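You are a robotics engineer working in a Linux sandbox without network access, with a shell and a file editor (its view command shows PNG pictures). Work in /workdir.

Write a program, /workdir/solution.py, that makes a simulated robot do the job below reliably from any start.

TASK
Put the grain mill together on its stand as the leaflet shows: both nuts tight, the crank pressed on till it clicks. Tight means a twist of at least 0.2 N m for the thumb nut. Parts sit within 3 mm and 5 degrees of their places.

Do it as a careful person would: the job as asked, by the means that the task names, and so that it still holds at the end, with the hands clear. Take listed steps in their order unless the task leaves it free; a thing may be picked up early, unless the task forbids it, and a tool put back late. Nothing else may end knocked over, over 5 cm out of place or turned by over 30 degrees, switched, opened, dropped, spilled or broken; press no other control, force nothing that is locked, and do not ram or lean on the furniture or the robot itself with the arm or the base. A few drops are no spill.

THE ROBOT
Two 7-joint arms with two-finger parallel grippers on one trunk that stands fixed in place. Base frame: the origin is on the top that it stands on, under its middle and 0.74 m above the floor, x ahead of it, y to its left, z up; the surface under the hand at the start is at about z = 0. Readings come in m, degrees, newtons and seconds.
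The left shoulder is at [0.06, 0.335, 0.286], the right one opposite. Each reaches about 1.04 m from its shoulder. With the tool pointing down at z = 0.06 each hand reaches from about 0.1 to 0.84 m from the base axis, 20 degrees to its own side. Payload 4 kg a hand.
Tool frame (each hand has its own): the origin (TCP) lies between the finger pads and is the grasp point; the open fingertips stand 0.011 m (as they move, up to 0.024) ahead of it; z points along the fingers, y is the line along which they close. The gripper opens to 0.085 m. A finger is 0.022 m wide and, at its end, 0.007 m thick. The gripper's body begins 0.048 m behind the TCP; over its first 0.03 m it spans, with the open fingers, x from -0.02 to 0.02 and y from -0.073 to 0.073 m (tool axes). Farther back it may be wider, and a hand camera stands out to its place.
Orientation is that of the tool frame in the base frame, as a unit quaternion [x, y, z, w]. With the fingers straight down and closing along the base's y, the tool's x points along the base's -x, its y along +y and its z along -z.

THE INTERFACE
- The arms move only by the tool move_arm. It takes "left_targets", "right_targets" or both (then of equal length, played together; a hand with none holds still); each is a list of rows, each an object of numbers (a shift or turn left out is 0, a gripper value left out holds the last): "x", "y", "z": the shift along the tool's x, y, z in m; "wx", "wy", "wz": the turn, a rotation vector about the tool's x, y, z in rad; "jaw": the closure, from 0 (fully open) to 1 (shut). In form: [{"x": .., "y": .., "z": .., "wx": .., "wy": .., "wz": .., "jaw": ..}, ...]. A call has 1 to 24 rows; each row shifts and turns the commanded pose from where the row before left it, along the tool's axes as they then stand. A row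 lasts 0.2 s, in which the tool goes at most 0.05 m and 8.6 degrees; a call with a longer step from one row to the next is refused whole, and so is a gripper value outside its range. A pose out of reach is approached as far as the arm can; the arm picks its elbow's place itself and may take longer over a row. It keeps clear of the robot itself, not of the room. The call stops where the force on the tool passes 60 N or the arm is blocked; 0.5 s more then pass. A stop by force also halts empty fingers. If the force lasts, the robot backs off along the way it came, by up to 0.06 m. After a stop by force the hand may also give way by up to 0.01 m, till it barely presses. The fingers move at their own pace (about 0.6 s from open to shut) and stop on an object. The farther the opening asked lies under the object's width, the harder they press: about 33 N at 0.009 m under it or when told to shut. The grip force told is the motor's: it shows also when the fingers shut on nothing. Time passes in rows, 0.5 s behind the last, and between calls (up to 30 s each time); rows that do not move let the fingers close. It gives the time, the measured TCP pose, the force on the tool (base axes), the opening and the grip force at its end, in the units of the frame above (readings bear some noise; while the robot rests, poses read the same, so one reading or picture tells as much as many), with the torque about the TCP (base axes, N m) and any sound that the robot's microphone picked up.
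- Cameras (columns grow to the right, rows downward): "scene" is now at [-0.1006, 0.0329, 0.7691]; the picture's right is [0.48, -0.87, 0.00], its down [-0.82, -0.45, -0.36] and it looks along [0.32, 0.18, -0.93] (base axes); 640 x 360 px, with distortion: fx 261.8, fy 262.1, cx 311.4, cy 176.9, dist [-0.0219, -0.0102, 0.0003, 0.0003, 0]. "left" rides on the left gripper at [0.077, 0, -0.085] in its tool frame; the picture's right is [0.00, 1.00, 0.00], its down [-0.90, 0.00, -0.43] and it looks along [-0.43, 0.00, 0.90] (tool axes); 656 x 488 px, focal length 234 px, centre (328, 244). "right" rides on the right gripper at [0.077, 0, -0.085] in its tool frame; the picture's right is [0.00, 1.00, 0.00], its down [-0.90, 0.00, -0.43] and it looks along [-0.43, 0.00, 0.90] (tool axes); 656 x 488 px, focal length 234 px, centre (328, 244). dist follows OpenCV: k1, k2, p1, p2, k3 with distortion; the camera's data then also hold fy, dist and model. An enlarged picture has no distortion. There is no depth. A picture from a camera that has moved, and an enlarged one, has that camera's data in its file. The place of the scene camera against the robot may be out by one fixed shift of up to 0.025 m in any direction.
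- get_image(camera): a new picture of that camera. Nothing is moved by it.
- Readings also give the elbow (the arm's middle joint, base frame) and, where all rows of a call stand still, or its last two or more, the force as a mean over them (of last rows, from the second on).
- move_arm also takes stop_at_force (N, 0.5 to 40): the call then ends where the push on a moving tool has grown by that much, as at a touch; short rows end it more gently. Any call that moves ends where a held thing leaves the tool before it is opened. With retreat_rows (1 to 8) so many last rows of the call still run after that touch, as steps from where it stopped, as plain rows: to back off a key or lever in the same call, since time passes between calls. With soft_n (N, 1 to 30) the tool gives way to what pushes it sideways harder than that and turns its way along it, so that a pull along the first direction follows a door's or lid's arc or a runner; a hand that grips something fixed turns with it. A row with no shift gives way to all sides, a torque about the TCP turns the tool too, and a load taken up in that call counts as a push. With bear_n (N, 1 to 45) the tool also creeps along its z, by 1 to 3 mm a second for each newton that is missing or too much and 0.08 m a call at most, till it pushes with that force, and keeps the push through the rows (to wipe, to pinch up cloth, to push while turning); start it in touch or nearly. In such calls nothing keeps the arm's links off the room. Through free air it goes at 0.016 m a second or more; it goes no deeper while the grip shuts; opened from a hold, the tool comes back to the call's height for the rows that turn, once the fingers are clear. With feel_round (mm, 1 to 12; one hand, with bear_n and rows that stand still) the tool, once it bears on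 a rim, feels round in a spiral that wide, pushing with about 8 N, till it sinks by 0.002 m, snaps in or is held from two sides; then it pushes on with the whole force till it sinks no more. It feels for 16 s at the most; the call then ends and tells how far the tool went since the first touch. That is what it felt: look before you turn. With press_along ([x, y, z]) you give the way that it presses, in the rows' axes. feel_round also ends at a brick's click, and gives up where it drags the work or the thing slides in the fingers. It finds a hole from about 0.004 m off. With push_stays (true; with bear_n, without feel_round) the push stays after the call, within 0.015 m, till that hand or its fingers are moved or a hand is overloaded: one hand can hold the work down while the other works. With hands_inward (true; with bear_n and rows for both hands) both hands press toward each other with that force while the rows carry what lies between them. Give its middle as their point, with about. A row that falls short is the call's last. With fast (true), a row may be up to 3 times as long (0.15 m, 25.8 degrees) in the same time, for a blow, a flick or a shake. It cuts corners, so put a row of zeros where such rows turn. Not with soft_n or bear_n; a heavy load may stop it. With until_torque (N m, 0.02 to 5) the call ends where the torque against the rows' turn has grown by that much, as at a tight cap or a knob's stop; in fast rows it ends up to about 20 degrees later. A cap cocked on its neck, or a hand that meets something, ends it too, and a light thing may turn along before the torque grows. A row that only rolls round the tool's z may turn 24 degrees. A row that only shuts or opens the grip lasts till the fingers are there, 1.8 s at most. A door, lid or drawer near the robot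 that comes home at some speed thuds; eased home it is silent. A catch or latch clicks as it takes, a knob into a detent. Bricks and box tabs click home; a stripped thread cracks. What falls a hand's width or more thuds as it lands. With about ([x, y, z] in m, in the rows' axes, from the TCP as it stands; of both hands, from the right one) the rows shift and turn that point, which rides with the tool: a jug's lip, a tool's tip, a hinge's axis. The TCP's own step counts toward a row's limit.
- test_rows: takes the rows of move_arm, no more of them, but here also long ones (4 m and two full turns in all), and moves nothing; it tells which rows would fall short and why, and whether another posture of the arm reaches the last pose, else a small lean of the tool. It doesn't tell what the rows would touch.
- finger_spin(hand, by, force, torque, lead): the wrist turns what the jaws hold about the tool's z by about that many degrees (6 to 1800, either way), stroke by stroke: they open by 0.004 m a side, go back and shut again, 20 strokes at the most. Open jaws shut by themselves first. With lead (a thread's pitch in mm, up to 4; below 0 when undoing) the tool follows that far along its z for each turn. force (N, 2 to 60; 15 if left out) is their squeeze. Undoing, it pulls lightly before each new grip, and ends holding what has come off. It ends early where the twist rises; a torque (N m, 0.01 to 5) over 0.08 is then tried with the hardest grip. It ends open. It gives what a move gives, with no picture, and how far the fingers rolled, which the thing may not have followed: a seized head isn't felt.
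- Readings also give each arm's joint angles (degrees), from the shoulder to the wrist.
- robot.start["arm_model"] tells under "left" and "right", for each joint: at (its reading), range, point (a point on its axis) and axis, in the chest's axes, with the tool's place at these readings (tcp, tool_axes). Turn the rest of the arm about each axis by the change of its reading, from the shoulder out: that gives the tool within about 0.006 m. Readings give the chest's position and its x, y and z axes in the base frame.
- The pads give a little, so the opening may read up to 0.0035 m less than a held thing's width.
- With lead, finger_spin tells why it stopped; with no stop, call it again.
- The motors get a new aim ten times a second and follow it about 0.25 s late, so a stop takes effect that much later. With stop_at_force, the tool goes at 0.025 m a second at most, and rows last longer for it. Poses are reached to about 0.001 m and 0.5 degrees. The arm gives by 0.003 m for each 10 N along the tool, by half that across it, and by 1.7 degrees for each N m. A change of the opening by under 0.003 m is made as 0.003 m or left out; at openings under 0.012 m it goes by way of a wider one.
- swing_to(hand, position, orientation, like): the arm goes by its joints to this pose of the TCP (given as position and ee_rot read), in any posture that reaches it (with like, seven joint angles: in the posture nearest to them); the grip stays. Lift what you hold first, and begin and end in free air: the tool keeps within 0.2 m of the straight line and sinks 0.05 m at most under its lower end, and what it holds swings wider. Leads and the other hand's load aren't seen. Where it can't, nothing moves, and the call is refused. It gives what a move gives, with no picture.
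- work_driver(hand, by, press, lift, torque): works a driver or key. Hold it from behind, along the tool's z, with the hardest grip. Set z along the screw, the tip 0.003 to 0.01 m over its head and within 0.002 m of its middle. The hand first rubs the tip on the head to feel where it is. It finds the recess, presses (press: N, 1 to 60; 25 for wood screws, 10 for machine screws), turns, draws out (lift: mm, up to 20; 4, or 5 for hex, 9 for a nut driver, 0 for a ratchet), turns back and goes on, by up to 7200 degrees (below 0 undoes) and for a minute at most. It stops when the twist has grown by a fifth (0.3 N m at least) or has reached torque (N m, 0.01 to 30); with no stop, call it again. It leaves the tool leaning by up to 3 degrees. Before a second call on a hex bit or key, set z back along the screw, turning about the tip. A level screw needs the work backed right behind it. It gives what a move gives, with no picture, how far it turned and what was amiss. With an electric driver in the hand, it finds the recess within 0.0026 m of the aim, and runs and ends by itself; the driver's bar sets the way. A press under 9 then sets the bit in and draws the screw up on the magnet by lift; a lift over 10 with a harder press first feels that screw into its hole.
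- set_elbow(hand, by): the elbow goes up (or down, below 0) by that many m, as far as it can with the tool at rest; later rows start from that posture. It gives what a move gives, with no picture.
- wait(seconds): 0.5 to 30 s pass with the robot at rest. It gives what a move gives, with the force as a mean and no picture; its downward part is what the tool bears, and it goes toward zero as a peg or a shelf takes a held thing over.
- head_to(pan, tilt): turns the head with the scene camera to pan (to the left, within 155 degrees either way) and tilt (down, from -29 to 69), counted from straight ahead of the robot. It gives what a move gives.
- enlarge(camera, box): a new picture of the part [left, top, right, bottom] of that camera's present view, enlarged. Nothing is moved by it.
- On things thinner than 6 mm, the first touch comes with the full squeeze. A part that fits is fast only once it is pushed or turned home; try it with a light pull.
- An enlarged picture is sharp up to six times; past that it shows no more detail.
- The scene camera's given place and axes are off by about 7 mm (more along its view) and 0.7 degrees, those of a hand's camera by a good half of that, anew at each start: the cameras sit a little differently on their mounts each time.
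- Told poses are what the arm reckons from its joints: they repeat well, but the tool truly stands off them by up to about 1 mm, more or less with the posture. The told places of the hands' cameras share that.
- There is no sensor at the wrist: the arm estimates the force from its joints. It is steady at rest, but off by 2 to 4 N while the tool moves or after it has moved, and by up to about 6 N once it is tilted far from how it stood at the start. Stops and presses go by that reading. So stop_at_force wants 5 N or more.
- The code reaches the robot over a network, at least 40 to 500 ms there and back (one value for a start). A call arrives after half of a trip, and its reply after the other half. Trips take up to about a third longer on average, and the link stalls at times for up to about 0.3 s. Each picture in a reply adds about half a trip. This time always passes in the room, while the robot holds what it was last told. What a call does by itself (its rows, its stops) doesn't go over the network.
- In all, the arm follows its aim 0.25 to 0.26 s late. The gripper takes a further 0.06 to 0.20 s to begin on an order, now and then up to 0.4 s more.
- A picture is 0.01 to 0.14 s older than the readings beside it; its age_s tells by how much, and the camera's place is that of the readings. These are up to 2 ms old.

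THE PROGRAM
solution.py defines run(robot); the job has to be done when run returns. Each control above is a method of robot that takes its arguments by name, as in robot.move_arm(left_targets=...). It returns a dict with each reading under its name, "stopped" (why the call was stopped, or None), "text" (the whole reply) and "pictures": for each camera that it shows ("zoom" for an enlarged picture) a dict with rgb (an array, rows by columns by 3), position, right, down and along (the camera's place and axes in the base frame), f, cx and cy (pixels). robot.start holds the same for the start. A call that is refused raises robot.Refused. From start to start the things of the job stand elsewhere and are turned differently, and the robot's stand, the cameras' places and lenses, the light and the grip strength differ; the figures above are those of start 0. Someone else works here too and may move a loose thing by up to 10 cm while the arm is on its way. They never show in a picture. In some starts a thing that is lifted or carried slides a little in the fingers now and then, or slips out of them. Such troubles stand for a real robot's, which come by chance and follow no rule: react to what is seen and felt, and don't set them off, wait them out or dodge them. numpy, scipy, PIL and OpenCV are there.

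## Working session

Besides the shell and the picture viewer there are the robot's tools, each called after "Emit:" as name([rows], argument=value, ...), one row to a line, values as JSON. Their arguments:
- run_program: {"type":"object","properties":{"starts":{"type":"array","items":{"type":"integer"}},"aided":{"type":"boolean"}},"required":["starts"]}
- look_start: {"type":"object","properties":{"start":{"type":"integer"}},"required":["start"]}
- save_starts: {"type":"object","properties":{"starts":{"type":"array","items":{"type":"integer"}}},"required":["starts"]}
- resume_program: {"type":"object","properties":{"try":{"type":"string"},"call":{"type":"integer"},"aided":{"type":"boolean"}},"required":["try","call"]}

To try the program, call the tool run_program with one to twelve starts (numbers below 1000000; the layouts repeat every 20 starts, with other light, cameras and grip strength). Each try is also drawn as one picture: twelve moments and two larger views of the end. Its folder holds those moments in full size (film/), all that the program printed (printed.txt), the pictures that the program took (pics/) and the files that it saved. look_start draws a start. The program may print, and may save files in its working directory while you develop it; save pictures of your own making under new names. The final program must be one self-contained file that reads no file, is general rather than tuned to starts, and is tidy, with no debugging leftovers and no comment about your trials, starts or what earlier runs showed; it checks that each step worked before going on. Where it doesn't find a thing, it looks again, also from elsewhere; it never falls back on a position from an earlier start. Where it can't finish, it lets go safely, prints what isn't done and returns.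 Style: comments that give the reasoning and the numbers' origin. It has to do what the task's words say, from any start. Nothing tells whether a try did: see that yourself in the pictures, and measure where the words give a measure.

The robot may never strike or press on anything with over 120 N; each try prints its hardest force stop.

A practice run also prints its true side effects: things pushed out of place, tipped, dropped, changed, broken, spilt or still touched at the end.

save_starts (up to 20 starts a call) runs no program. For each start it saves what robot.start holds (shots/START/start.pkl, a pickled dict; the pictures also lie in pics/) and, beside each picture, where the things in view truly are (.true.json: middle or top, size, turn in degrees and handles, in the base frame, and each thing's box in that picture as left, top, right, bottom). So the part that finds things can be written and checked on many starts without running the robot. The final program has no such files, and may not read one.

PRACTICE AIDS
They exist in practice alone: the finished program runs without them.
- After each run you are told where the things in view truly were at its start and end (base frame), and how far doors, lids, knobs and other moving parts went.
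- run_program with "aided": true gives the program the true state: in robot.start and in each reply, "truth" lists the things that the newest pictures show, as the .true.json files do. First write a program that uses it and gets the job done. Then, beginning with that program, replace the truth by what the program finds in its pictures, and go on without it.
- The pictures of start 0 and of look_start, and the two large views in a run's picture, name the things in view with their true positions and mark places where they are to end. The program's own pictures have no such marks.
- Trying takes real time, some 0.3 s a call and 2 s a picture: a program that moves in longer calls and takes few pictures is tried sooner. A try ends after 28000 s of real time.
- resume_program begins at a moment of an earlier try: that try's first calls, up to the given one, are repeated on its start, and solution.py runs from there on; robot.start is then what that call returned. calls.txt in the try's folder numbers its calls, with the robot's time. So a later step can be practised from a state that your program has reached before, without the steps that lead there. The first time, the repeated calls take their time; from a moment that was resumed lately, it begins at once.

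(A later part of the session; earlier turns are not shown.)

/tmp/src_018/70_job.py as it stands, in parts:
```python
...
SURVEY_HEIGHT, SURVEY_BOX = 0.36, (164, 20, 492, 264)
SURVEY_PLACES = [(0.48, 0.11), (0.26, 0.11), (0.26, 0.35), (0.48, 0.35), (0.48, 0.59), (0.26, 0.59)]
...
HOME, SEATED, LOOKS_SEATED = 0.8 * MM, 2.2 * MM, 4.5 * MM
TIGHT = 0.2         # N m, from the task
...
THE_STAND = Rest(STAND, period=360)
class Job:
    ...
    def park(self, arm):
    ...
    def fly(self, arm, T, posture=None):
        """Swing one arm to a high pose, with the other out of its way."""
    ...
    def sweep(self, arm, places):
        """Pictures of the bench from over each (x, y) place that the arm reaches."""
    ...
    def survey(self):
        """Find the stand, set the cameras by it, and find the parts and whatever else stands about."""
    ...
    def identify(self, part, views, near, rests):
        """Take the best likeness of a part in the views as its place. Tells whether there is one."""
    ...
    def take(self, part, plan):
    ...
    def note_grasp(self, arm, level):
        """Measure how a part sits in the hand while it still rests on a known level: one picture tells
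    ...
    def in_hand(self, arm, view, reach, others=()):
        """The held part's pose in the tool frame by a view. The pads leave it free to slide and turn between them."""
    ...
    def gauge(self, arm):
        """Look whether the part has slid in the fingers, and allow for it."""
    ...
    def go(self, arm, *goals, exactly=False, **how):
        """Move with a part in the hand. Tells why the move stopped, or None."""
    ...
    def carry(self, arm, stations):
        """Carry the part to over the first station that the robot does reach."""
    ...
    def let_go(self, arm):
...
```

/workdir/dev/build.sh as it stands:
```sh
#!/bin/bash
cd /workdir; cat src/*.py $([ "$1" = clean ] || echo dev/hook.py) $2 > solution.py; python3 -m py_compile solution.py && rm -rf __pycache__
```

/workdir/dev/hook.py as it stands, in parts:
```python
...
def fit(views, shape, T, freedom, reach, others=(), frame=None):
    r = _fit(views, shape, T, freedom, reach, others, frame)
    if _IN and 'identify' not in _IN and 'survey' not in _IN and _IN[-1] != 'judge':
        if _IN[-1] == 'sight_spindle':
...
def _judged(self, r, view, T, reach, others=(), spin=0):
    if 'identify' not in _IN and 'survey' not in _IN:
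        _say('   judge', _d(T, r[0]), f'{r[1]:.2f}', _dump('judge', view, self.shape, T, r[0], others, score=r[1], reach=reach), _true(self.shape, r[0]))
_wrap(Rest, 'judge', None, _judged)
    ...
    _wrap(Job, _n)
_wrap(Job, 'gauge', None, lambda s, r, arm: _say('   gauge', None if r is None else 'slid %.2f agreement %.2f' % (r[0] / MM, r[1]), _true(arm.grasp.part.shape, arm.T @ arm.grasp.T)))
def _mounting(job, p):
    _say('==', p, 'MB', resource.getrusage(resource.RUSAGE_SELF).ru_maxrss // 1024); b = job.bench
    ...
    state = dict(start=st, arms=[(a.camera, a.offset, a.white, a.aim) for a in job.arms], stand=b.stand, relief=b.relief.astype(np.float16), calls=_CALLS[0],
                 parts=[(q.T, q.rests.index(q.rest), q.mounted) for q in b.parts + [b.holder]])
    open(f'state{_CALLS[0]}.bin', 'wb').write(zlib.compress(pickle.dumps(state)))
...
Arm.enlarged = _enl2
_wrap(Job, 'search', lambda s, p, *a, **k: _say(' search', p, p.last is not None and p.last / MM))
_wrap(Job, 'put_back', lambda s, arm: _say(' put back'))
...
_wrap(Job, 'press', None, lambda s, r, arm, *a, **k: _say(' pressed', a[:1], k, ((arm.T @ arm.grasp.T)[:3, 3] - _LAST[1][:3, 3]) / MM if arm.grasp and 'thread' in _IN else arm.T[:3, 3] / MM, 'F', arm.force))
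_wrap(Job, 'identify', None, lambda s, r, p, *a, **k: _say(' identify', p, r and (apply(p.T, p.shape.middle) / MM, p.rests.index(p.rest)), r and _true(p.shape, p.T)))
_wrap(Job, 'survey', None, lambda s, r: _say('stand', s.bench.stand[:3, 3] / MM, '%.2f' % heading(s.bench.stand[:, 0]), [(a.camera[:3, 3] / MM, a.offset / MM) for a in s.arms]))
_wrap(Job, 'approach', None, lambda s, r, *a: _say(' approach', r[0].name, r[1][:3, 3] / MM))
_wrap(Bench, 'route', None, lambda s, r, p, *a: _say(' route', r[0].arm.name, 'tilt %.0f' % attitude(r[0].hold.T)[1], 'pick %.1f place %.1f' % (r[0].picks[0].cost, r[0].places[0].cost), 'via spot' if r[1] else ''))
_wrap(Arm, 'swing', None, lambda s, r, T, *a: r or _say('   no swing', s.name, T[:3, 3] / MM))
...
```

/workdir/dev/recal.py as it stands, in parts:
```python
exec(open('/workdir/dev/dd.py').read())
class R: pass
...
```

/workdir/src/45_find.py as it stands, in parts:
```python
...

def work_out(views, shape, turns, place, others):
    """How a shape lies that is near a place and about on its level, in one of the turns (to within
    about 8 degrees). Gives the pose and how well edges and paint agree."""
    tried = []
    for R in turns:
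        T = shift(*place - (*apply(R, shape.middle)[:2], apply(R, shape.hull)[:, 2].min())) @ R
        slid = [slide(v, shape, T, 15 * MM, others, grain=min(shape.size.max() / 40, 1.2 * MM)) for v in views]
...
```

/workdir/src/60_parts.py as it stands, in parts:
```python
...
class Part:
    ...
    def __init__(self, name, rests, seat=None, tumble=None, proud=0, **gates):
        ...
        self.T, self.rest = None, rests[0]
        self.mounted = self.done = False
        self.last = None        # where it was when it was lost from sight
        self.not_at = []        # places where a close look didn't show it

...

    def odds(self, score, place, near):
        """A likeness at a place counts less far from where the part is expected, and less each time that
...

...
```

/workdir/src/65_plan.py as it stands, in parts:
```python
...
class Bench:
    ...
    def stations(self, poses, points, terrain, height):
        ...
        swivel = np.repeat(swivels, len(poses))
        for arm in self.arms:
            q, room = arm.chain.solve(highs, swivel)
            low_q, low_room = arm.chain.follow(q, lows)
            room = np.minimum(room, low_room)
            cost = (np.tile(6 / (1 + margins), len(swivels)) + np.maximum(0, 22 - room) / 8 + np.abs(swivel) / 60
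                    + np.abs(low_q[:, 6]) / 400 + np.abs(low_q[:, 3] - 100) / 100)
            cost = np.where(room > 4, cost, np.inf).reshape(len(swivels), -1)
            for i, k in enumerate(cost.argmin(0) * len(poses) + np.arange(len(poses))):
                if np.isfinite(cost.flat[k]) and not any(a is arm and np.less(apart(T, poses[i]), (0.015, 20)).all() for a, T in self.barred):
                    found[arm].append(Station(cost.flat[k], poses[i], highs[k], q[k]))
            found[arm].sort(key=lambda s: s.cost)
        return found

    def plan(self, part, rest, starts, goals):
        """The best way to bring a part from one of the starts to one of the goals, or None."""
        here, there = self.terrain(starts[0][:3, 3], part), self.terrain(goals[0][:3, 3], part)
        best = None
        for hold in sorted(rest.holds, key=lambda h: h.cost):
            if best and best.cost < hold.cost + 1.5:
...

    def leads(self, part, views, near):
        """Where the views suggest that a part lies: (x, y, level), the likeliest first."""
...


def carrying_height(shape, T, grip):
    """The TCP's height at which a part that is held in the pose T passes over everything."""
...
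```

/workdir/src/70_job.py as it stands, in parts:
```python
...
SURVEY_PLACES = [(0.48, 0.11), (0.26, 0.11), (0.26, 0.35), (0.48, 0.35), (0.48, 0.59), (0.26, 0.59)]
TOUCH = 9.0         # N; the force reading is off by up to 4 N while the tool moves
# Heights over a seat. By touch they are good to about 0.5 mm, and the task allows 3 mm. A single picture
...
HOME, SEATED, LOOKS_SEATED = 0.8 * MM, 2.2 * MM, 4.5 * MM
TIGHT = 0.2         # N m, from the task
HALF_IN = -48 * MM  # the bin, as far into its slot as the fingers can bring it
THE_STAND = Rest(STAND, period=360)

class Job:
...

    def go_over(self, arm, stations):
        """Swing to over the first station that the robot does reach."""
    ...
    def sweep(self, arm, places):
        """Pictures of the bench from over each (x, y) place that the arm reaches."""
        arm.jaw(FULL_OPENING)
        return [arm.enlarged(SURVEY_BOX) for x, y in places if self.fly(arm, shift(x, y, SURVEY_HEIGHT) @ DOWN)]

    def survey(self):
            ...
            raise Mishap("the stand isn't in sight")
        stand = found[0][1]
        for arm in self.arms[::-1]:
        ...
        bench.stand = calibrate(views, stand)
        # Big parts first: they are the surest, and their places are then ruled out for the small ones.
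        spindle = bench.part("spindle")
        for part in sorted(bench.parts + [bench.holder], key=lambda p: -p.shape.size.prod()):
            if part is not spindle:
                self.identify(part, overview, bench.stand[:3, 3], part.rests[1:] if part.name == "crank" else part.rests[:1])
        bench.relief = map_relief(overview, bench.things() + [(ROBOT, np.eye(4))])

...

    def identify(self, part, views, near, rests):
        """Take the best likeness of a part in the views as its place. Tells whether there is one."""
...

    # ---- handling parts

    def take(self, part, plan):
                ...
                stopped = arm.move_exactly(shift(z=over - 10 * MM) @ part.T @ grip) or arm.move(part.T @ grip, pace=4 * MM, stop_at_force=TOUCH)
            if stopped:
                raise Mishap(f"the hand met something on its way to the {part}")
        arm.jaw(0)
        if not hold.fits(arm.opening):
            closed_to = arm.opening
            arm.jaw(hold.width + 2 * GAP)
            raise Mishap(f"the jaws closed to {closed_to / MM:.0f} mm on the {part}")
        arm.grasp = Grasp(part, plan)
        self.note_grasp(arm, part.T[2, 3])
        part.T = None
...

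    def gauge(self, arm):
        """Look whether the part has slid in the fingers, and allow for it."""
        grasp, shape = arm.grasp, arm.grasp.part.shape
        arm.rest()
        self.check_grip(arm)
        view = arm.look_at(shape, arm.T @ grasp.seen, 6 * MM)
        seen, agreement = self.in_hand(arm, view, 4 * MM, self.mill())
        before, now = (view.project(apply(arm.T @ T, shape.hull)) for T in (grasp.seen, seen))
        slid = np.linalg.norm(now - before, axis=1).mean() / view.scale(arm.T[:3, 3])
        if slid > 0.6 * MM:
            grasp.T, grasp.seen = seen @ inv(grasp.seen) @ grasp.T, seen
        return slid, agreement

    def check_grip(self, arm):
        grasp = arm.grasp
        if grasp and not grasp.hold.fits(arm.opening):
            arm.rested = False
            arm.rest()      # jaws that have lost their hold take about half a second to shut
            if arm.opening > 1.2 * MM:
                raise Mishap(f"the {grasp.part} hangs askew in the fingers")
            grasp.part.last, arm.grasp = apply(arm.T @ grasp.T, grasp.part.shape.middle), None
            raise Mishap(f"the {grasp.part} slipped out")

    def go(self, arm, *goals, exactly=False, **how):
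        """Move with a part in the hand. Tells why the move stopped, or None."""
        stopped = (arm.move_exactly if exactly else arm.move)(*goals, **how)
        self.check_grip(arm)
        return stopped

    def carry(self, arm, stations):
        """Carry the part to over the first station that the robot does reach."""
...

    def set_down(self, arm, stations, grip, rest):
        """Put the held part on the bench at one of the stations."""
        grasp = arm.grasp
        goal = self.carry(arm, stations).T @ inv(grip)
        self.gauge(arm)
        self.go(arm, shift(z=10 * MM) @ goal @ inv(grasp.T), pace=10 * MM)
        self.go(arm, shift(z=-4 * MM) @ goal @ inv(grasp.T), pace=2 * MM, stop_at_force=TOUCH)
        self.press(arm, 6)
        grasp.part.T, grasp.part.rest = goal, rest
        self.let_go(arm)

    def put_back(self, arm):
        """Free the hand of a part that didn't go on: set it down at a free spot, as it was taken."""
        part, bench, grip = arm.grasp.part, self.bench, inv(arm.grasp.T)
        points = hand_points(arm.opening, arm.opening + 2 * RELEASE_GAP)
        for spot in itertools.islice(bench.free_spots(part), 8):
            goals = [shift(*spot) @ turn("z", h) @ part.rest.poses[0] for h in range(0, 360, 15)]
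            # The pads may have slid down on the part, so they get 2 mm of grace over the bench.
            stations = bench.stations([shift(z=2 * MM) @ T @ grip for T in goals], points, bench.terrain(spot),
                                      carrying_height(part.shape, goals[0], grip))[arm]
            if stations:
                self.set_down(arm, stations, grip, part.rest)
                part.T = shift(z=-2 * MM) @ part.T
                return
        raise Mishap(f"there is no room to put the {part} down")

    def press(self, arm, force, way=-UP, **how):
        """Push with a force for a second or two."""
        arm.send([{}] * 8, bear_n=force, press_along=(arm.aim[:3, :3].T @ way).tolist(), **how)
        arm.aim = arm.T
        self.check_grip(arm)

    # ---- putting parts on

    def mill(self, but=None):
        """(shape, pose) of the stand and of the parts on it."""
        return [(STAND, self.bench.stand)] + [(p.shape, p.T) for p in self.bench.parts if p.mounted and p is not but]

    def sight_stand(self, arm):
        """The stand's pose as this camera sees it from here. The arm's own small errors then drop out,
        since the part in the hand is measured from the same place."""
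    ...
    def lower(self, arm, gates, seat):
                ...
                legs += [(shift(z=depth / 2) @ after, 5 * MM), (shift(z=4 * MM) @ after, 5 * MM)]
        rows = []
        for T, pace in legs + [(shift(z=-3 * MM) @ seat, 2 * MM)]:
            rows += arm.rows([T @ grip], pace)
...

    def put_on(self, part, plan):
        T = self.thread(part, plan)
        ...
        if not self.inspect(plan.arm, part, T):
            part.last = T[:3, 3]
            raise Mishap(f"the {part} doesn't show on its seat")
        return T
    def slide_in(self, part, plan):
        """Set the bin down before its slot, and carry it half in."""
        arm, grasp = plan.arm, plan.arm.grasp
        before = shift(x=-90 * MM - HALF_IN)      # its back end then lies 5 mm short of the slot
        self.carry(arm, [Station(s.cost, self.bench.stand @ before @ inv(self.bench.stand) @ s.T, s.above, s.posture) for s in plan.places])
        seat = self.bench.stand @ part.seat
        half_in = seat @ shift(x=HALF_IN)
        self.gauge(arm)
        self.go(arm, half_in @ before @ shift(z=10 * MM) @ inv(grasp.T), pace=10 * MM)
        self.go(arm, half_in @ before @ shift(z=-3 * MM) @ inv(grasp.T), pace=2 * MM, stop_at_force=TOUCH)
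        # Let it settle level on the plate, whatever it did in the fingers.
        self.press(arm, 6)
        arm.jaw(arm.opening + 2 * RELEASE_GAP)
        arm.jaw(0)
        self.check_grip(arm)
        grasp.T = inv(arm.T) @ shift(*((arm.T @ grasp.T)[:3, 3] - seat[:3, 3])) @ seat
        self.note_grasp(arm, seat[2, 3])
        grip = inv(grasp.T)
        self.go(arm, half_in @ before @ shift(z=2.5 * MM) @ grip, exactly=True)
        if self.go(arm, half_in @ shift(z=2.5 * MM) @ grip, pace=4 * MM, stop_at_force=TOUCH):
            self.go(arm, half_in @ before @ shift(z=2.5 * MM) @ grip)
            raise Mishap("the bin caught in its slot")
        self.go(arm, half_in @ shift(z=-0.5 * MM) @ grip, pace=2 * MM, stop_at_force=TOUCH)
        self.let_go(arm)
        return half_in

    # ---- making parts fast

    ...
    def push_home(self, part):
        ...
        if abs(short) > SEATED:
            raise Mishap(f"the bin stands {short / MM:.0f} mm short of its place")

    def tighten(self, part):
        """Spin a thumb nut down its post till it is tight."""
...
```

```bash
cd /workdir; cat > /tmp/e2.py <<'EOF'
import sys; sys.path.insert(0,'/workdir/dev'); from ed import ed
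ed('65_plan.py',
('    def leads(self, part, views, near):', 'def carrying_height'),
'''    def hints(self, part, views, near):
        """Where the views suggest that a part lies, as (x, y, level), the likeliest first."""
        others = self.things(part)
        taken = [(apply(T, shape.middle), shape.size[:2].min() / 2) for shape, T in others if shape is not STAND]
        on_stand = heights(STAND, self.stand, BENCH.places)
        levels = [(0.0, None)] + [(z * MM, grown(np.uint8(np.abs(on_stand - z * MM) < MM), 5) > 0) for z in (PLATE, DECK)]
        found = [(score, footing(part.shape, T)) for level in levels for rest in part.rests
                 for score, T in rest.find(views, near, others, taken, 4, level)]
        places = [place for _, place in sorted(found, key=lambda f: -part.odds(*f, near))]
        return [p for i, p in enumerate(places) if all(np.linalg.norm(p - q) > 12 * MM for q in places[:i])]

    def seat(self, part):
        """A part's pose on the stand before it is screwed or pressed on."""
        return shift(z=part.proud) @ self.stand @ part.seat

    def in_holder(self):
        return None if self.holder.T is None else self.holder.T @ IN_HOLDER


''')
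ed('45_find.py',
('def work_out(', '    tried = []'),
'''def footing(shape, T):
    """The place under a shape's middle, at the level of its lowest point."""
    return np.r_[apply(T, shape.middle)[:2], apply(T, shape.hull)[:, 2].min()]


def work_out(views, shape, turns, place, others):
    """How a shape lies whose footing is near a place, in one of the turns (to within about 8 degrees).
    Gives the pose and how well edges and paint agree."""
''',
'T = shift(*place - (*apply(R, shape.middle)[:2], apply(R, shape.hull)[:, 2].min())) @ R', 'T = shift(*place - footing(shape, R)) @ R')
ed('60_parts.py',
'''    def odds(self''',
'''    def is_at(self, T, reach):
        """Whether it stands at a pose, or at one that looks the same."""
        return T is not None and any(np.less(apart(self.T, P), (reach, 6)).all() for P in self.rests[0].alike(T))

    def odds(self''',
'''        self.mounted = self.done = False
''',
'''        self.mounted = self.done = False        # on the stand; also screwed, pressed or pushed home
''')

ed('70_job.py',
('HALF_IN = -48', 'THE_STAND'), '',
('        for arm in self.arms:\n            arm.jaw(FULL_OPENING)\n            own[arm]', '        stand = found[0][1]'),
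'''        for arm in self.arms:
            arm.jaw(FULL_OPENING)
            own[arm] = arm.look_at(fingertips(arm.opening), arm.T, 15 * MM)
            views[arm] = self.sweep(arm, [(x, y * arm.side) for x, y in SURVEY_PLACES[::-1]])
            # The near row shows mostly bare bench.
            arm.white = np.median(np.vstack([v.rgb[::4, ::4].reshape(-1, 3) for v in views[arm] if v.eye[0] < 0.3]), axis=0)
            for view in views[arm]:
                view.bench = arm.white
        for more in ([], PLACES_BETWEEN):
            for arm in self.arms:
                views[arm] += self.sweep(arm, [(x, y * arm.side) for x, y in more])
            overview = [v for arm in self.arms for v in views[arm]]
            found = THE_STAND.find(overview, np.array([0.35, 0.0]), count=3)
            if found and found[0][0] > 0.3:
                break
        else:
            raise Mishap("the stand isn't in sight")
''',
'''TOUCH = 9.0 ''', '''PLACES_BETWEEN = [(0.37, 0.0), (0.37, 0.23), (0.37, 0.47)]
TOUCH = 9.0 ''',
'''        """Pictures of the bench from over each (x, y) place that the arm reaches."""
        arm.jaw(FULL_OPENING)
        return [arm.enlarged(SURVEY_BOX) for x, y in places if self.fly(arm, shift(x, y, SURVEY_HEIGHT) @ DOWN)]
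''',
'''        """Pictures of the bench from over each (x, y) place that the arm reaches."""
        return [arm.enlarged(SURVEY_BOX) for place in places if self.hover(arm, *place, SURVEY_HEIGHT)]
''',
'''    def go_over(self, arm, stations):''',
'''    def hover(self, arm, *place):
        """Bring an empty hand to a high place to look from, with the fingers out of the camera's way."""
        there = self.fly(arm, shift(*place) @ DOWN)
        if there and arm.opening < FULL_OPENING - 3 * MM:
            arm.jaw(FULL_OPENING)
        return there

    def arm_for(self, place):
        return self.arms[0 if place[1] > 0 else 1]

    def go_over(self, arm, stations):''',
('        # Big parts first', '        bench.relief = map_relief'),
'''        # Big parts first: they are the surest, and their places are then ruled out for the small ones.
        for part in sorted(bench.parts + [bench.holder], key=lambda p: -p.shape.size.prod()):
            if part.shape is not SPINDLE:
                self.identify(part, overview, part.rests[1:] if part.shape is CRANK else part.rests[:1])
        bench.part("spindle").T = bench.in_holder()
''',
('    def identify(self', '    # ---- handling parts'),
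'''    def identify(self, part, views, rests):
        """Take the best likeness of a part in the views as its place."""
        others, near = self.bench.things(part), self.bench.stand[:3, 3]
        taken = [(apply(T, shape.middle), shape.size[:2].min() / 2) for shape, T in others]
        found = [(part.odds(score, T[:3, 3], near), T, rest) for rest in rests for score, T in rest.find(views, near, others, taken) if score > 0.35]
        if found:
            _, part.T, part.rest = max(found, key=lambda f: f[0])

    def examine(self, part, place, turns):
        """Look at a place from three sides. Gives the part's likeliest pose there and how well that agrees."""
        arm, size, views = self.arm_for(place), np.linalg.norm(part.shape.size), []
        for dx, dy in ((-0.09, 0), (0.02, 0.08), (0.02, -0.08)):       # of the camera, which is behind the TCP
            if self.hover(arm, np.clip(place[0] + dx + arm.camera[0, 3], 0.24, 0.5), place[1] + dy, 0.3):
                views.append(arm.look(place[None] + UP * size / 4, size / 2 + 15 * MM, max(part.shape.rough, 0.25 * MM)))
        return work_out(views, part.shape, turns, place, self.bench.things(part, place)) if views else (None, 0.0)

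    def leads(self, part):
        """Places at which a lost part may lie: what it can have dropped onto or into, then what shows
        round where it was last, then what shows anywhere on the bench."""
        bench = self.bench
        near = bench.stand[:3, 3] if part.last is None else part.last
        for T in (None if part.seat is None else bench.seat(part), bench.in_holder() if part.shape is SPINDLE else None):
            if T is not None and part.last is not None and np.linalg.norm(footing(part.shape, T)[:2] - near[:2]) < 0.04:
                yield footing(part.shape, T)
        x, y, views = np.clip(near[0] + 0.06, 0.26, 0.48), near[1], []
        for places in ([(x, y - 0.07), (x, y + 0.07)], [(x, y * side) for side in (1, -1) for x, y in SURVEY_PLACES]):
            for place in places:
                views += self.sweep(self.arm_for(place), [place])
            yield from bench.hints(part, views, near)[:3]

    def search(self, part):
        """Find out where and how a lost part lies."""
        bench = self.bench
        if part.shape is SPINDLE and bench.holder.T is None:
            self.search(bench.holder)
            part.T, part.rest = bench.in_holder(), part.rests[0]
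            return
        for place in self.leads(part):
            T, score = self.examine(part, place, part.turns())
            if score > 0.3:
                part.settle(T)
                # The survey may have mapped it as something unknown.
                footprint = np.zeros(BENCH.shape, np.float32)
                stamp(footprint, BENCH, part.shape, part.T)
                bench.relief[grown(footprint, 4) > 0] = 0
                return
            part.not_at.append(place)
        raise Mishap(f"the {part} isn't in sight")

    def spot(self, arm, part, reach):
        """Look at a part that should lie within `reach` of where it was seen, and correct its pose."""
        bench = self.bench
        thing = bench.holder if part.shape is SPINDLE and part.is_at(bench.in_holder(), 6 * MM) else part
        view = arm.look_at(thing.shape, thing.T, reach)
        others = [t for t in bench.things(part, part.T[:3, 3]) if t[1] is not thing.T]
        T, score = thing.rest.judge(view, thing.T, reach, others, spin=2)
        if score < 0.25:
            thing.lose(thing.T)
            thing.not_at.append(thing.last)
            part.T = None
            raise Mishap(f"the {part} isn't where it was seen")
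        thing.T = T
        if thing is not part:
            part.T = fit([view], SPINDLE, T @ IN_HOLDER, (0.5 * MM, 0.5 * MM, 0.2 * MM, 1.5, 1.5, 0), 4 * MM, [(HOLDER, T)], T @ IN_HOLDER)[0]

''',
'''            if stopped:
                raise Mishap(f"the hand met something on its way to the {part}")
        arm.jaw(0)
        if not hold.fits(arm.opening):
            closed_to = arm.opening
            arm.jaw(hold.width + 2 * GAP)
''',
'''            if stopped:
                self.bench.barred.append((arm, station.T))
                raise Mishap(f"the hand met something on its way to the {part}")
        arm.jaw(0)
        if not holds_at(arm.opening, hold.width):
            closed_to = arm.opening
            arm.jaw(hold.width + 2 * GAP)
            part.lose(part.T)
''',
('    def gauge(self, arm):', '    def go(self'),
'''    def gauge(self, arm):
        """Look whether the part has slid in the fingers, and allow for it. Tells whether it still shows
        about as well as when it was taken."""
        grasp, shape = arm.grasp, arm.grasp.part.shape
        arm.rest()
        self.check_grip(arm)
        view = arm.look_at(shape, arm.T @ grasp.seen, 6 * MM)
        seen, agreement = self.in_hand(arm, view, 4 * MM, self.mill())
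        before, now = (view.project(apply(arm.T @ T, shape.hull)) for T in (grasp.seen, seen))
        if np.linalg.norm(now - before, axis=1).mean() / view.scale(arm.T[:3, 3]) > 0.6 * MM:
            grasp.T, grasp.seen = seen @ inv(grasp.seen) @ grasp.T, seen
        return agreement > 0.5 * grasp.agreement

    def check_seating(self, arm):
        if not self.gauge(arm) or lean(arm.T @ arm.grasp.T) > 8:
            raise Mishap(f"the {arm.grasp.part} has shifted in the fingers")

    def check_grip(self, arm):
        grasp = arm.grasp
        if grasp and not holds_at(arm.opening, grasp.width):
            arm.rested = False
            arm.rest()      # jaws that have lost their hold take about half a second to shut
            if holds_at(arm.opening, arm.opening):
                grasp.width = arm.opening
                raise Mishap(f"the {grasp.part} hangs askew in the fingers")
            grasp.part.lose(arm.T @ grasp.T)
            arm.grasp = None
            raise Mishap(f"the {grasp.part} slipped out")

''',
('    def set_down(self', '    def press(self'),
'''    def set_down(self, arm, stations, grip, rest):
        """Lower the held part at one of the stations till it touches, and let go."""
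        grasp, part = arm.grasp, arm.grasp.part
        goal = inv(ALOFT) @ self.carry(arm, stations).T @ inv(grip)
        self.gauge(arm)
        tool = goal @ inv(grasp.T)
        legs = [(shift(z=max(arm.aim[2, 3] - tool[2, 3], 12 * MM)) @ tool, 5 * MM), (shift(z=12 * MM) @ tool, 5 * MM), (shift(z=-5 * MM) @ tool, 2 * MM)]
        self.feel_along(arm, legs)
        self.press(arm, 6)
        self.let_go(arm)
        if rest is part.rest:
            part.T = goal
        else:
            part.lose(goal)     # it may not have stayed as it was put

    def put_back(self, arm):
        """Free the hand of a part that didn't go on."""
        part, bench, grip = arm.grasp.part, self.bench, inv(arm.grasp.T)
        points = hand_points(arm.opening, arm.opening + 2 * RELEASE_GAP)
        choices = [rest.at(spot) for rest in part.rests[part.shape is SPINDLE:] for spot in bench.free_spots(part)]
        if part.shape is SPINDLE and bench.holder.T is not None:
            choices.insert(0, part.rests[0].alike(bench.in_holder()))
        for goals in choices:
            stations = bench.stations([ALOFT @ T @ grip for T in goals], points, bench.terrain(goals[0][:3, 3]),
                                      carrying_height(part.shape, goals[0], grip))[arm]
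            if stations:
                return self.set_down(arm, stations, grip, None)
        raise Mishap(f"there is no room to put the {part} down")

    def set_aside(self, parts):
        """Move the first of the parts that can be moved to a free spot. Tells whether there was one."""
        for part in parts:
            plan = self.bench.way_aside(part)
            if plan:
                self.take(part, plan)
                self.set_down(plan.arm, plan.places, plan.grip, part.rest)
                return True
        return False

    def feel_along(self, arm, legs):
        """Go along (tool pose, m a row) legs till the hand touches something. Tells whether it did."""
        rows = []
        for T, pace in legs:
            rows += arm.rows([T], pace)
            arm.aim = T
        stopped = arm.send(rows, stop_at_force=TOUCH)["stopped"]
        arm.aim = arm.T
        self.check_grip(arm)
        return stopped

''',
'''        self.gauge(arm)
        seen = self.sight_stand(arm)''',
'''        self.check_seating(arm)
        seen = self.sight_stand(arm)''',
('        rows = []\n        for T, pace in legs + [(shift(z=-3', '    def put_on(self'),
'''        self.feel_along(arm, [(T @ grip, pace) for T, pace in legs + [(shift(z=-3 * MM) @ seat, 2 * MM)]])

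    def thread(self, part, plan):
        """Carry a part over, and lower and press it onto its seat. Gives its pose there."""
        arm = plan.arm
        station = self.carry(arm, plan.places)
        # (force, whether to feel round). A bush sits tight in its bore; any other part that stops short
        # stands on a rim. A part that is down isn't pressed: that would only make the spindle lean.
        snug = part.shape is BUSH
        pushes = [(12, False), (25, False), (35, False), (20, True), (45, False)] if snug else [(12, False), (20, True), (30, False)]
        for attempt in range(3):
            gates, seat = self.line_up(arm, station.T @ inv(plan.grip))
            self.lower(arm, gates, seat)

            def over(T):
                return (arm.T @ arm.grasp.T)[2, 3] - T[2, 3]

            for force, feel in pushes:
                # The loose spindle would only follow a hand that feels round on its top.
                on_spindle = "spindle" in part.gates and over(gates[0]) > -1.5 * MM
                if over(seat) - part.proud < SEATED or on_spindle and force > 12:
                    break
                self.press(arm, force, **dict(feel_round=2 + attempt) if feel else {})
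            if over(seat) - part.proud < SEATED:
                return shift(z=part.proud) @ seat
        raise Mishap(f"the {part} stays {(over(seat) - part.proud) / MM:.0f} mm over its seat")

    def inspect(self, arm, part, T):
        """Whether a part that was let go on the stand shows at a pose. From where the hand is, the spindle
        may hide it, so a doubt is settled from three sides."""
        view = arm.look_at(part.shape, T, 8 * MM)
        seen, agreement = fit([view], part.shape, T, (0.5 * MM, 0.5 * MM, 3 * MM, 1, 1, 1 if part.rests[0].period else 0), 4 * MM, self.mill(part))
        if agreement < 0.2 or seen[2, 3] - T[2, 3] > LOOKS_SEATED:
            seen, agreement = self.examine(part, footing(part.shape, T), [pose(T[:3, :3])])
        return agreement > 0.2 and np.linalg.norm(apply(seen, part.shape.middle) - apply(T, part.shape.middle)) < LOOKS_SEATED + MM

''',
'''            part.last = T[:3, 3]
''','''            part.lose(T)
''',
('        arm, grasp = plan.arm, plan.arm.grasp\n        before =', '    # ---- making parts fast'),
'''        arm, grasp = plan.arm, plan.arm.grasp
        before, half_in = self.bench.stand @ BEFORE_SLOT, self.bench.stand @ HALF_IN
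        self.carry(arm, [Station(s.cost, before @ inv(half_in) @ s.T, s.above, s.posture) for s in plan.places])
        self.check_seating(arm)
        self.go(arm, before @ shift(z=10 * MM) @ inv(grasp.T), pace=10 * MM)
        self.go(arm, before @ shift(z=-3 * MM) @ inv(grasp.T), pace=2 * MM, stop_at_force=TOUCH)
        # Let it settle level on the plate, whatever it did in the fingers.
        self.press(arm, 6)
        arm.jaw(arm.opening + 2 * RELEASE_GAP)
        arm.jaw(0)
        self.check_grip(arm)
        grasp.T = inv(arm.T) @ pose(before[:3, :3], (arm.T @ grasp.T)[:3, 3])
        self.note_grasp(arm, before[2, 3])
        grip = shift(z=2.5 * MM) @ inv(grasp.T)       # clear of the plate
        self.go(arm, before @ grip, exactly=True)
        if self.go(arm, half_in @ grip, pace=4 * MM, stop_at_force=TOUCH):
            self.go(arm, before @ grip)
            raise Mishap("the bin caught in its slot")
        self.go(arm, shift(z=-3 * MM) @ arm.aim, pace=2 * MM, stop_at_force=TOUCH)
        self.let_go(arm)
        return half_in

''',
('    def tighten(self, part):', None),
'''    def spin(self, nut, most):
        """Spin a thumb nut down its post by so many degrees, or till it is tight. Gives the degrees
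        that the fingers turned and the torque that they ended on."""
        seat = self.bench.stand @ nut.seat
        # The tips keep 8 mm over the bridge: enough pad on the nut, and the links pass over the spindle.
        hold = Hold(25.6, 8)
        arm, T = self.approach(nut, [T @ hold.T for T in nut.rest.alike(seat)], hold.width + 2 * GAP)
        arm.move(shift(z=25 * MM) @ T)
        seen, agreement = fit([arm.look_at(NUT, nut.T, 5 * MM)], NUT, nut.T, (MM, MM, 0, 0, 0, 0), 2 * MM, self.mill(nut))
        place = T[:3, 3] + (seen - seat)[:3, 3] * (1, 1, 0) * (agreement > 0.3)
        turned, torque = 0.0, 0.0
        for _ in range(8):      # a call gives about 2.5 turns
            if arm.move(pose(arm.aim[:3, :3], place), pace=4 * MM, stop_at_force=TOUCH):
                raise Mishap(f"the hand met something on its way to the {nut}")
            reply = arm.read(self.robot.finger_spin(hand=arm.name, by=min(most - turned, 1800), force=15, torque=ASKED, lead=PITCH / MM))
            arm.aim, arm.rested, turned = arm.T, False, turned + reply["fingers rolled"]
            if reply["stopped"]:
                told = re.search(r"([\\d.]+) N m", reply["stopped"])
                torque = float(told[1]) if told else ASKED * ("torque asked for" in reply["stopped"])
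            if reply["stopped"] or turned > most - 120:
                break
        arm.move(shift(z=45 * MM) @ arm.aim)
        nut.T = shift(z=max(seat[2, 3] - nut.T[2, 3], -turned / 360 * PITCH)) @ nut.T
        if not self.inspect(arm, nut, seat):
            raise Mishap(f"the {nut} isn't down on the bridge")
        return turned, torque

    def tighten(self, nut):
        """A nut that is tightened alone tips the bridge over the hopper's rim. So the first one stops a
        turn short of the bridge, and then both are tightened by turns till neither gives any more."""
        other = next(p for p in self.bench.parts if p.shape is NUT and p is not nut)
        if not other.mounted:
            self.spin(nut, (nut.T[2, 3] - nut.seat[2, 3] - PITCH) / PITCH * 360)
            return
        was_tight = False
        for one in [nut, other] * 4:
            turned, torque = self.spin(one, 4000)
            tight = torque > 1.2 * TIGHT
            if tight and was_tight and turned < 60:
                nut.done = other.done = True
                return
            was_tight = tight
        raise Mishap("the nuts don't come tight")

    def tamp(self, part, top, opening, is_home):
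        """Press on a part's top (mm over its underside) with the fingertips, harder each time, till
        is_home(its height over the seat). Gives the arm and that height."""
        home = self.bench.stand @ part.seat @ shift(z=top * MM + tip_ahead(opening))
        arm, T = self.approach(part, [home @ turn("z", yaw) @ DOWN for yaw in range(0, 360, 30)], opening)
        arm.move(shift(z=15 * MM) @ T)
        arm.move(shift(z=-3 * MM) @ T, pace=2 * MM, stop_at_force=TOUCH)
        for force in (15, 30, 38, 45):
            self.press(arm, force)
            high = arm.T[2, 3] - T[2, 3]
            if is_home(high):
                break
        arm.move(shift(z=45 * MM) @ T)
        return arm, high

    def press_in(self, bush):
        """A tight bush may have slid up between the pads; the fingertips tell its true height. They
        open enough to pass the spindle."""
        _, high = self.tamp(bush, 18, 15 * MM, lambda high: high < HOME)
        if abs(high) > SEATED:
            bush.mounted = False
            bush.lose(bush.T)
            raise Mishap(f"the {bush} stands {high / MM:.0f} mm over its seat")
        bush.done = True

    def click_on(self, crank):
        """Press the crank's hub down with the shut fingers till it clicks."""
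        def is_home(high):
            return high < SEATED and any(re.search("snap|click", arm.heard) for arm in self.arms)

        seat = self.bench.stand @ crank.seat
        arm, high = self.tamp(crank, 17.5, 0, is_home)
        arm.jaw(FULL_OPENING)
        if not (is_home(high) and self.inspect(arm, crank, seat)):
            raise Mishap("the crank hasn't clicked home")
        crank.T, crank.done = seat, True

    # ---- the steps

    def bring(self, part):
        """Move a part onto the stand, or one step nearer to that."""
        bench = self.bench
        for arm in self.arms:
            if arm.grasp:
                self.put_back(arm)
        for lost in [p for p in bench.parts if p.T is None and (p is part or p.last is not None)]:
            self.search(lost)
        if part.gates and part.is_at(bench.seat(part), LOOKS_SEATED):
            part.T, part.mounted = bench.seat(part), True
            return
        if part.shape is BIN and self.set_aside(bench.in_the_lane()):
            return
        plan, rest = bench.route(part, part.rests[0].alike(bench.stand @ (part.seat if part.gates else HALF_IN)))
        if not plan:
            neighbours = sorted((p for p in bench.loose() if p is not part), key=lambda p: apart(p.T, part.T)[0])
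            if not self.set_aside(p for p in neighbours if apart(p.T, part.T)[0] < 0.15):
                raise Mishap(f"no hand has room to take the {part}")
            return
        self.take(part, plan)
        if rest:
            self.set_down(plan.arm, plan.places, plan.grip, rest)
        else:
            for arm in self.arms:
                arm.heard = ""
            part.T = self.put_on(part, plan) if part.gates else self.slide_in(part, plan)
            part.mounted = True

    def mount(self, part):
        make_fast = {BIN: self.push_home, BUSH: self.press_in, NUT: self.tighten, CRANK: self.click_on}.get(part.shape)
        mishaps = []
        for _ in range(20):
            try:
                if not part.mounted:
                    self.bring(part)
                elif make_fast:
                    return make_fast(part)
                else:
                    part.done = True
                    return
            except (Mishap, self.robot.Refused) as mishap:
                mishaps.append(str(mishap))
                if mishaps.count(str(mishap)) > 4:
                    raise
                print(f"Trying anew: {mishap}.")
        raise Mishap(f"the {part} doesn't go on")

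    def finish(self):
        """Let go of whatever is still held, and take the hands away."""
        for arm in self.arms:
            try:
                if arm.grasp:
                    self.put_back(arm)
            except (Mishap, self.robot.Refused):
                if arm.grasp:
                    # With no free spot in reach, it is lowered onto whatever is under it.
                    arm.move(shift(z=-arm.aim[2, 3]) @ arm.aim, pace=4 * MM, stop_at_force=TOUCH)
                    self.let_go(arm)
            self.park(arm)


def run(robot):
    job = Job(robot)
    try:
        job.survey()
        for part in job.bench.parts:
            job.mount(part)
    except (Mishap, robot.Refused) as mishap:
        print(f"Giving up: {mishap}.")
    job.finish()
    undone = [part.name for part in job.bench.parts if not part.done]
    print(f"Not done: {', '.join(undone)}." if undone else "The mill is together.")
''',
'''            raise Mishap(f"the bin stands {short / MM:.0f} mm short of its place")
''','''            raise Mishap(f"the bin stands {short / MM:.0f} mm short of its place")
        part.done = True
''',
'''TIGHT = 0.2         # N m, from the task
''','''TIGHT, ASKED = 0.2, 0.35    # N m: what the task wants of a nut, and what the wrist is asked for
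PITCH = 1.0 * MM            # of the posts' M6 thread
''')

ed('dev/hook.py',
"""_wrap(Job, 'gauge', None, lambda s, r, arm: _say('   gauge', None if r is None else 'slid %.2f agreement %.2f' % (r[0] / MM, r[1]), _true(""",
"""_wrap(Job, 'gauge', None, lambda s, r, arm: _say('   gauge', r, 'base %.2f' % arm.grasp.agreement, _true(""",
"parts=[(q.T, q.rests.index(q.rest), q.mounted)", "parts=[(q.T, _ri(q), q.mounted)",
"def _mounting(job, p):", "def _ri(q): return q.rests.index(q.rest) if q.rest in q.rests else len(q.rests) - 1\ndef _mounting(job, p):",
"""_say(' identify', p, r and (apply(p.T, p.shape.middle) / MM, p.rests.index(p.rest)), r and _true(p.shape, p.T)))""",
"""_say(' identify', p, p.T is not None and (apply(p.T, p.shape.middle) / MM, _ri(p)), p.T is not None and _true(p.shape, p.T)))
_wrap(Job, 'examine', None, lambda s, r, p, place, turns: _say(' examined', p, place / MM, len(turns), '%.2f' % r[1], r[0] is not None and (footing(p.shape, r[0]) / MM, _true(p.shape, r[0])), 'views to', len(_SURVEY)))
_wrap(Job, 'spin', None, lambda s, r, p, most: _say(' spun', p, r))
_wrap(Job, 'tamp', None, lambda s, r, p, *a: _say(' tamped', p, '%.1f' % (r[1] / MM)))
_wrap(Job, 'set_aside', None, lambda s, r, p: r and _say(' set aside'))
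_wrap(Bench, 'way_aside', None, lambda s, r, p: _say(' way aside', p, bool(r)))""",
"if _IN and 'identify' not in _IN and 'survey' not in _IN and _IN[-1] != 'judge':", "if _IN and not {'identify', 'survey', 'examine'} & set(_IN) and _IN[-1] != 'judge':",
"    if 'identify' not in _IN and 'survey' not in _IN:\n", "    if not {'identify', 'survey', 'search'} & set(_IN):\n",
"""_wrap(Job, 'search', lambda s, p, *a, **k: _say(' search', p, p.last is not None and p.last / MM))""",
"""_wrap(Job, 'search', lambda s, p, *a, **k: _say(' search', p, p.last is not None and p.last / MM), lambda s, r, p: _say(' found', p, footing(p.shape, p.T) / MM, _true(p.shape, p.T)))""",
"lambda s, r, p, *a: _say(' route', r[0].arm.name,", "lambda s, r, p, *a: _say(' no route') if not r[0] else _say(' route', r[0].arm.name,",
)
EOF
python3 /tmp/e2.py; dev/build.sh; python3 -m pyflakes solution.py 2>/dev/null | head; cat dev/t_plan.py | head -50; cat dev/recal.py | head -40
```

```text
exec(open('/workdir/dev/data.py').read())
def views(s):
    log=survey(s); V=[]
    for h in ('left','right'):
        b=np.median(np.vstack([e['zoom']['rgb'][::4,::4].reshape(-1,3) for e in log if e['hand']==h and e['T'][0,3]<0.4]),0)
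        for e in log:
            if e['hand']==h:
                v=View(e['zoom'],told(e['zoom']),b); v.covers=[(fingers(e['w']),e['T'])]; V.append(v)
    return V
class R: pass
def world(s):
    r=R(); r.start=pickle.load(open(f'/workdir/shots/{s}/start.pkl','rb'))
    B=Bench([Arm(r,'left'),Arm(r,'right')]); TR=truth(s); used=[]
    for p in B.parts+[B.holder]:
        t=[t for t in TR if p.name.endswith(t['name']) and t not in used and not(t['name']=='spindle' and p is B.holder)]
        if not t and p is B.holder: p.T=B.part('spindle').T@inv(IN_HOLDER); continue
        used.append(t[0]); p.T=true_pose(t[0])
        if p.name=='crank':
            p.rest=min(p.rests[1:],key=lambda r:np.linalg.norm(r.T[2,:3]-p.T[2,:3]))
            m=apply(p.T,p.shape.middle); p.T=shift(*m[:2])@turn('z',heading(p.T[:,0]))@p.rest.poses[0]
    f=f'/tmp/world{s}.pkl'
    if not os.path.exists(f):
        V=views(s); B.stand=Rest(STAND,period=360).find(V,np.array([0.35,0]),count=3)[0][1]
        pickle.dump((B.stand,map_relief(V,B.things()+[(ROBOT,np.eye(4))])),open(f,'wb'))
    B.stand,B.relief=pickle.load(open(f,'rb'))
    return B
if __name__=='__main__':
  for s in map(int,sys.argv[1:]):
    B=world(s); line=f'{s}:'; t0=time.time()
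    for p in B.parts:
        seat=B.stand@p.seat; line+=f" {p.name.split()[-1][:4]}="
        for k in range(4):
            try: pl,rest=B.route(p,p.rests[0].alike(seat@shift(x=HALF_IN if p.name=='flour bin' else 0)))
            except Mishap: line+='NONE'; break
            line+=f"{pl.arm.name[0]}{lean(pl.hold.T@DOWN):.0f}/{pl.picks[0].cost:.0f}/{pl.places[0].cost:.0f}"
            if rest is None: break
            line+='>'; p.T,p.rest=pl.places[0].T@inv(pl.grip),rest
        p.T=seat
    print(line,f'{time.time()-t0:.0f}s',flush=True)
exec(open('/workdir/dev/dd.py').read())
class R: pass
def recal(run):
    st=state(run); r=R(); r.start=st['start']; L=pickle.load(open(f'/workdir/runs/{run}/views.pkl','rb')); Z=zooms(f'/workdir/runs/{run}')
    arms={n:Arm(r,n) for n in ('left','right')}; S={a:[] for a in arms.values()}; old={n:st['arms'][n=='right'] for n in arms}
    n0=sum(e['stack']==['survey'] for e in L)
    for i,e in enumerate(L[:n0]):
        a=arms[e['arm']]; v=View(loadpic(Z[i]),e['tool']@a.camera,old[e['arm']][2]); v.covers=[(fingers(e['opening']),e['tool'])]; S[a].append(v)
    stand=calibrate(S,st['stand'])
    def view(i):
        e=L[i]; a=arms[e['arm']]; tool=shift(*a.offset-(old[e['arm']][1] if i>=n0 else 0))@e['tool']
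        v=View(loadpic(Z[i]),tool@a.camera,old[e['arm']][2]); v.covers=[(fingers(e['opening']),tool)]; v.tool=tool; v.e=e; return v
    return arms,stand,view,L
if __name__=='__main__':
  for run in runs(*map(int,sys.argv[1:])):
    arms,stand,view,L=recal(run); old=state(run)['arms']
    print(run,(stand[:3,3]/MM).round(1),round(heading(stand[:,0]),2),[((a.offset/MM).round(1),((a.camera-o[0])[:3,3]/MM).round(1)) for a,o in zip(arms.values(),old)])
    pickle.dump(([(a.camera,a.offset) for a in arms.values()],stand),open(f'/tmp/cal_{run}.pkl','wb'))
```

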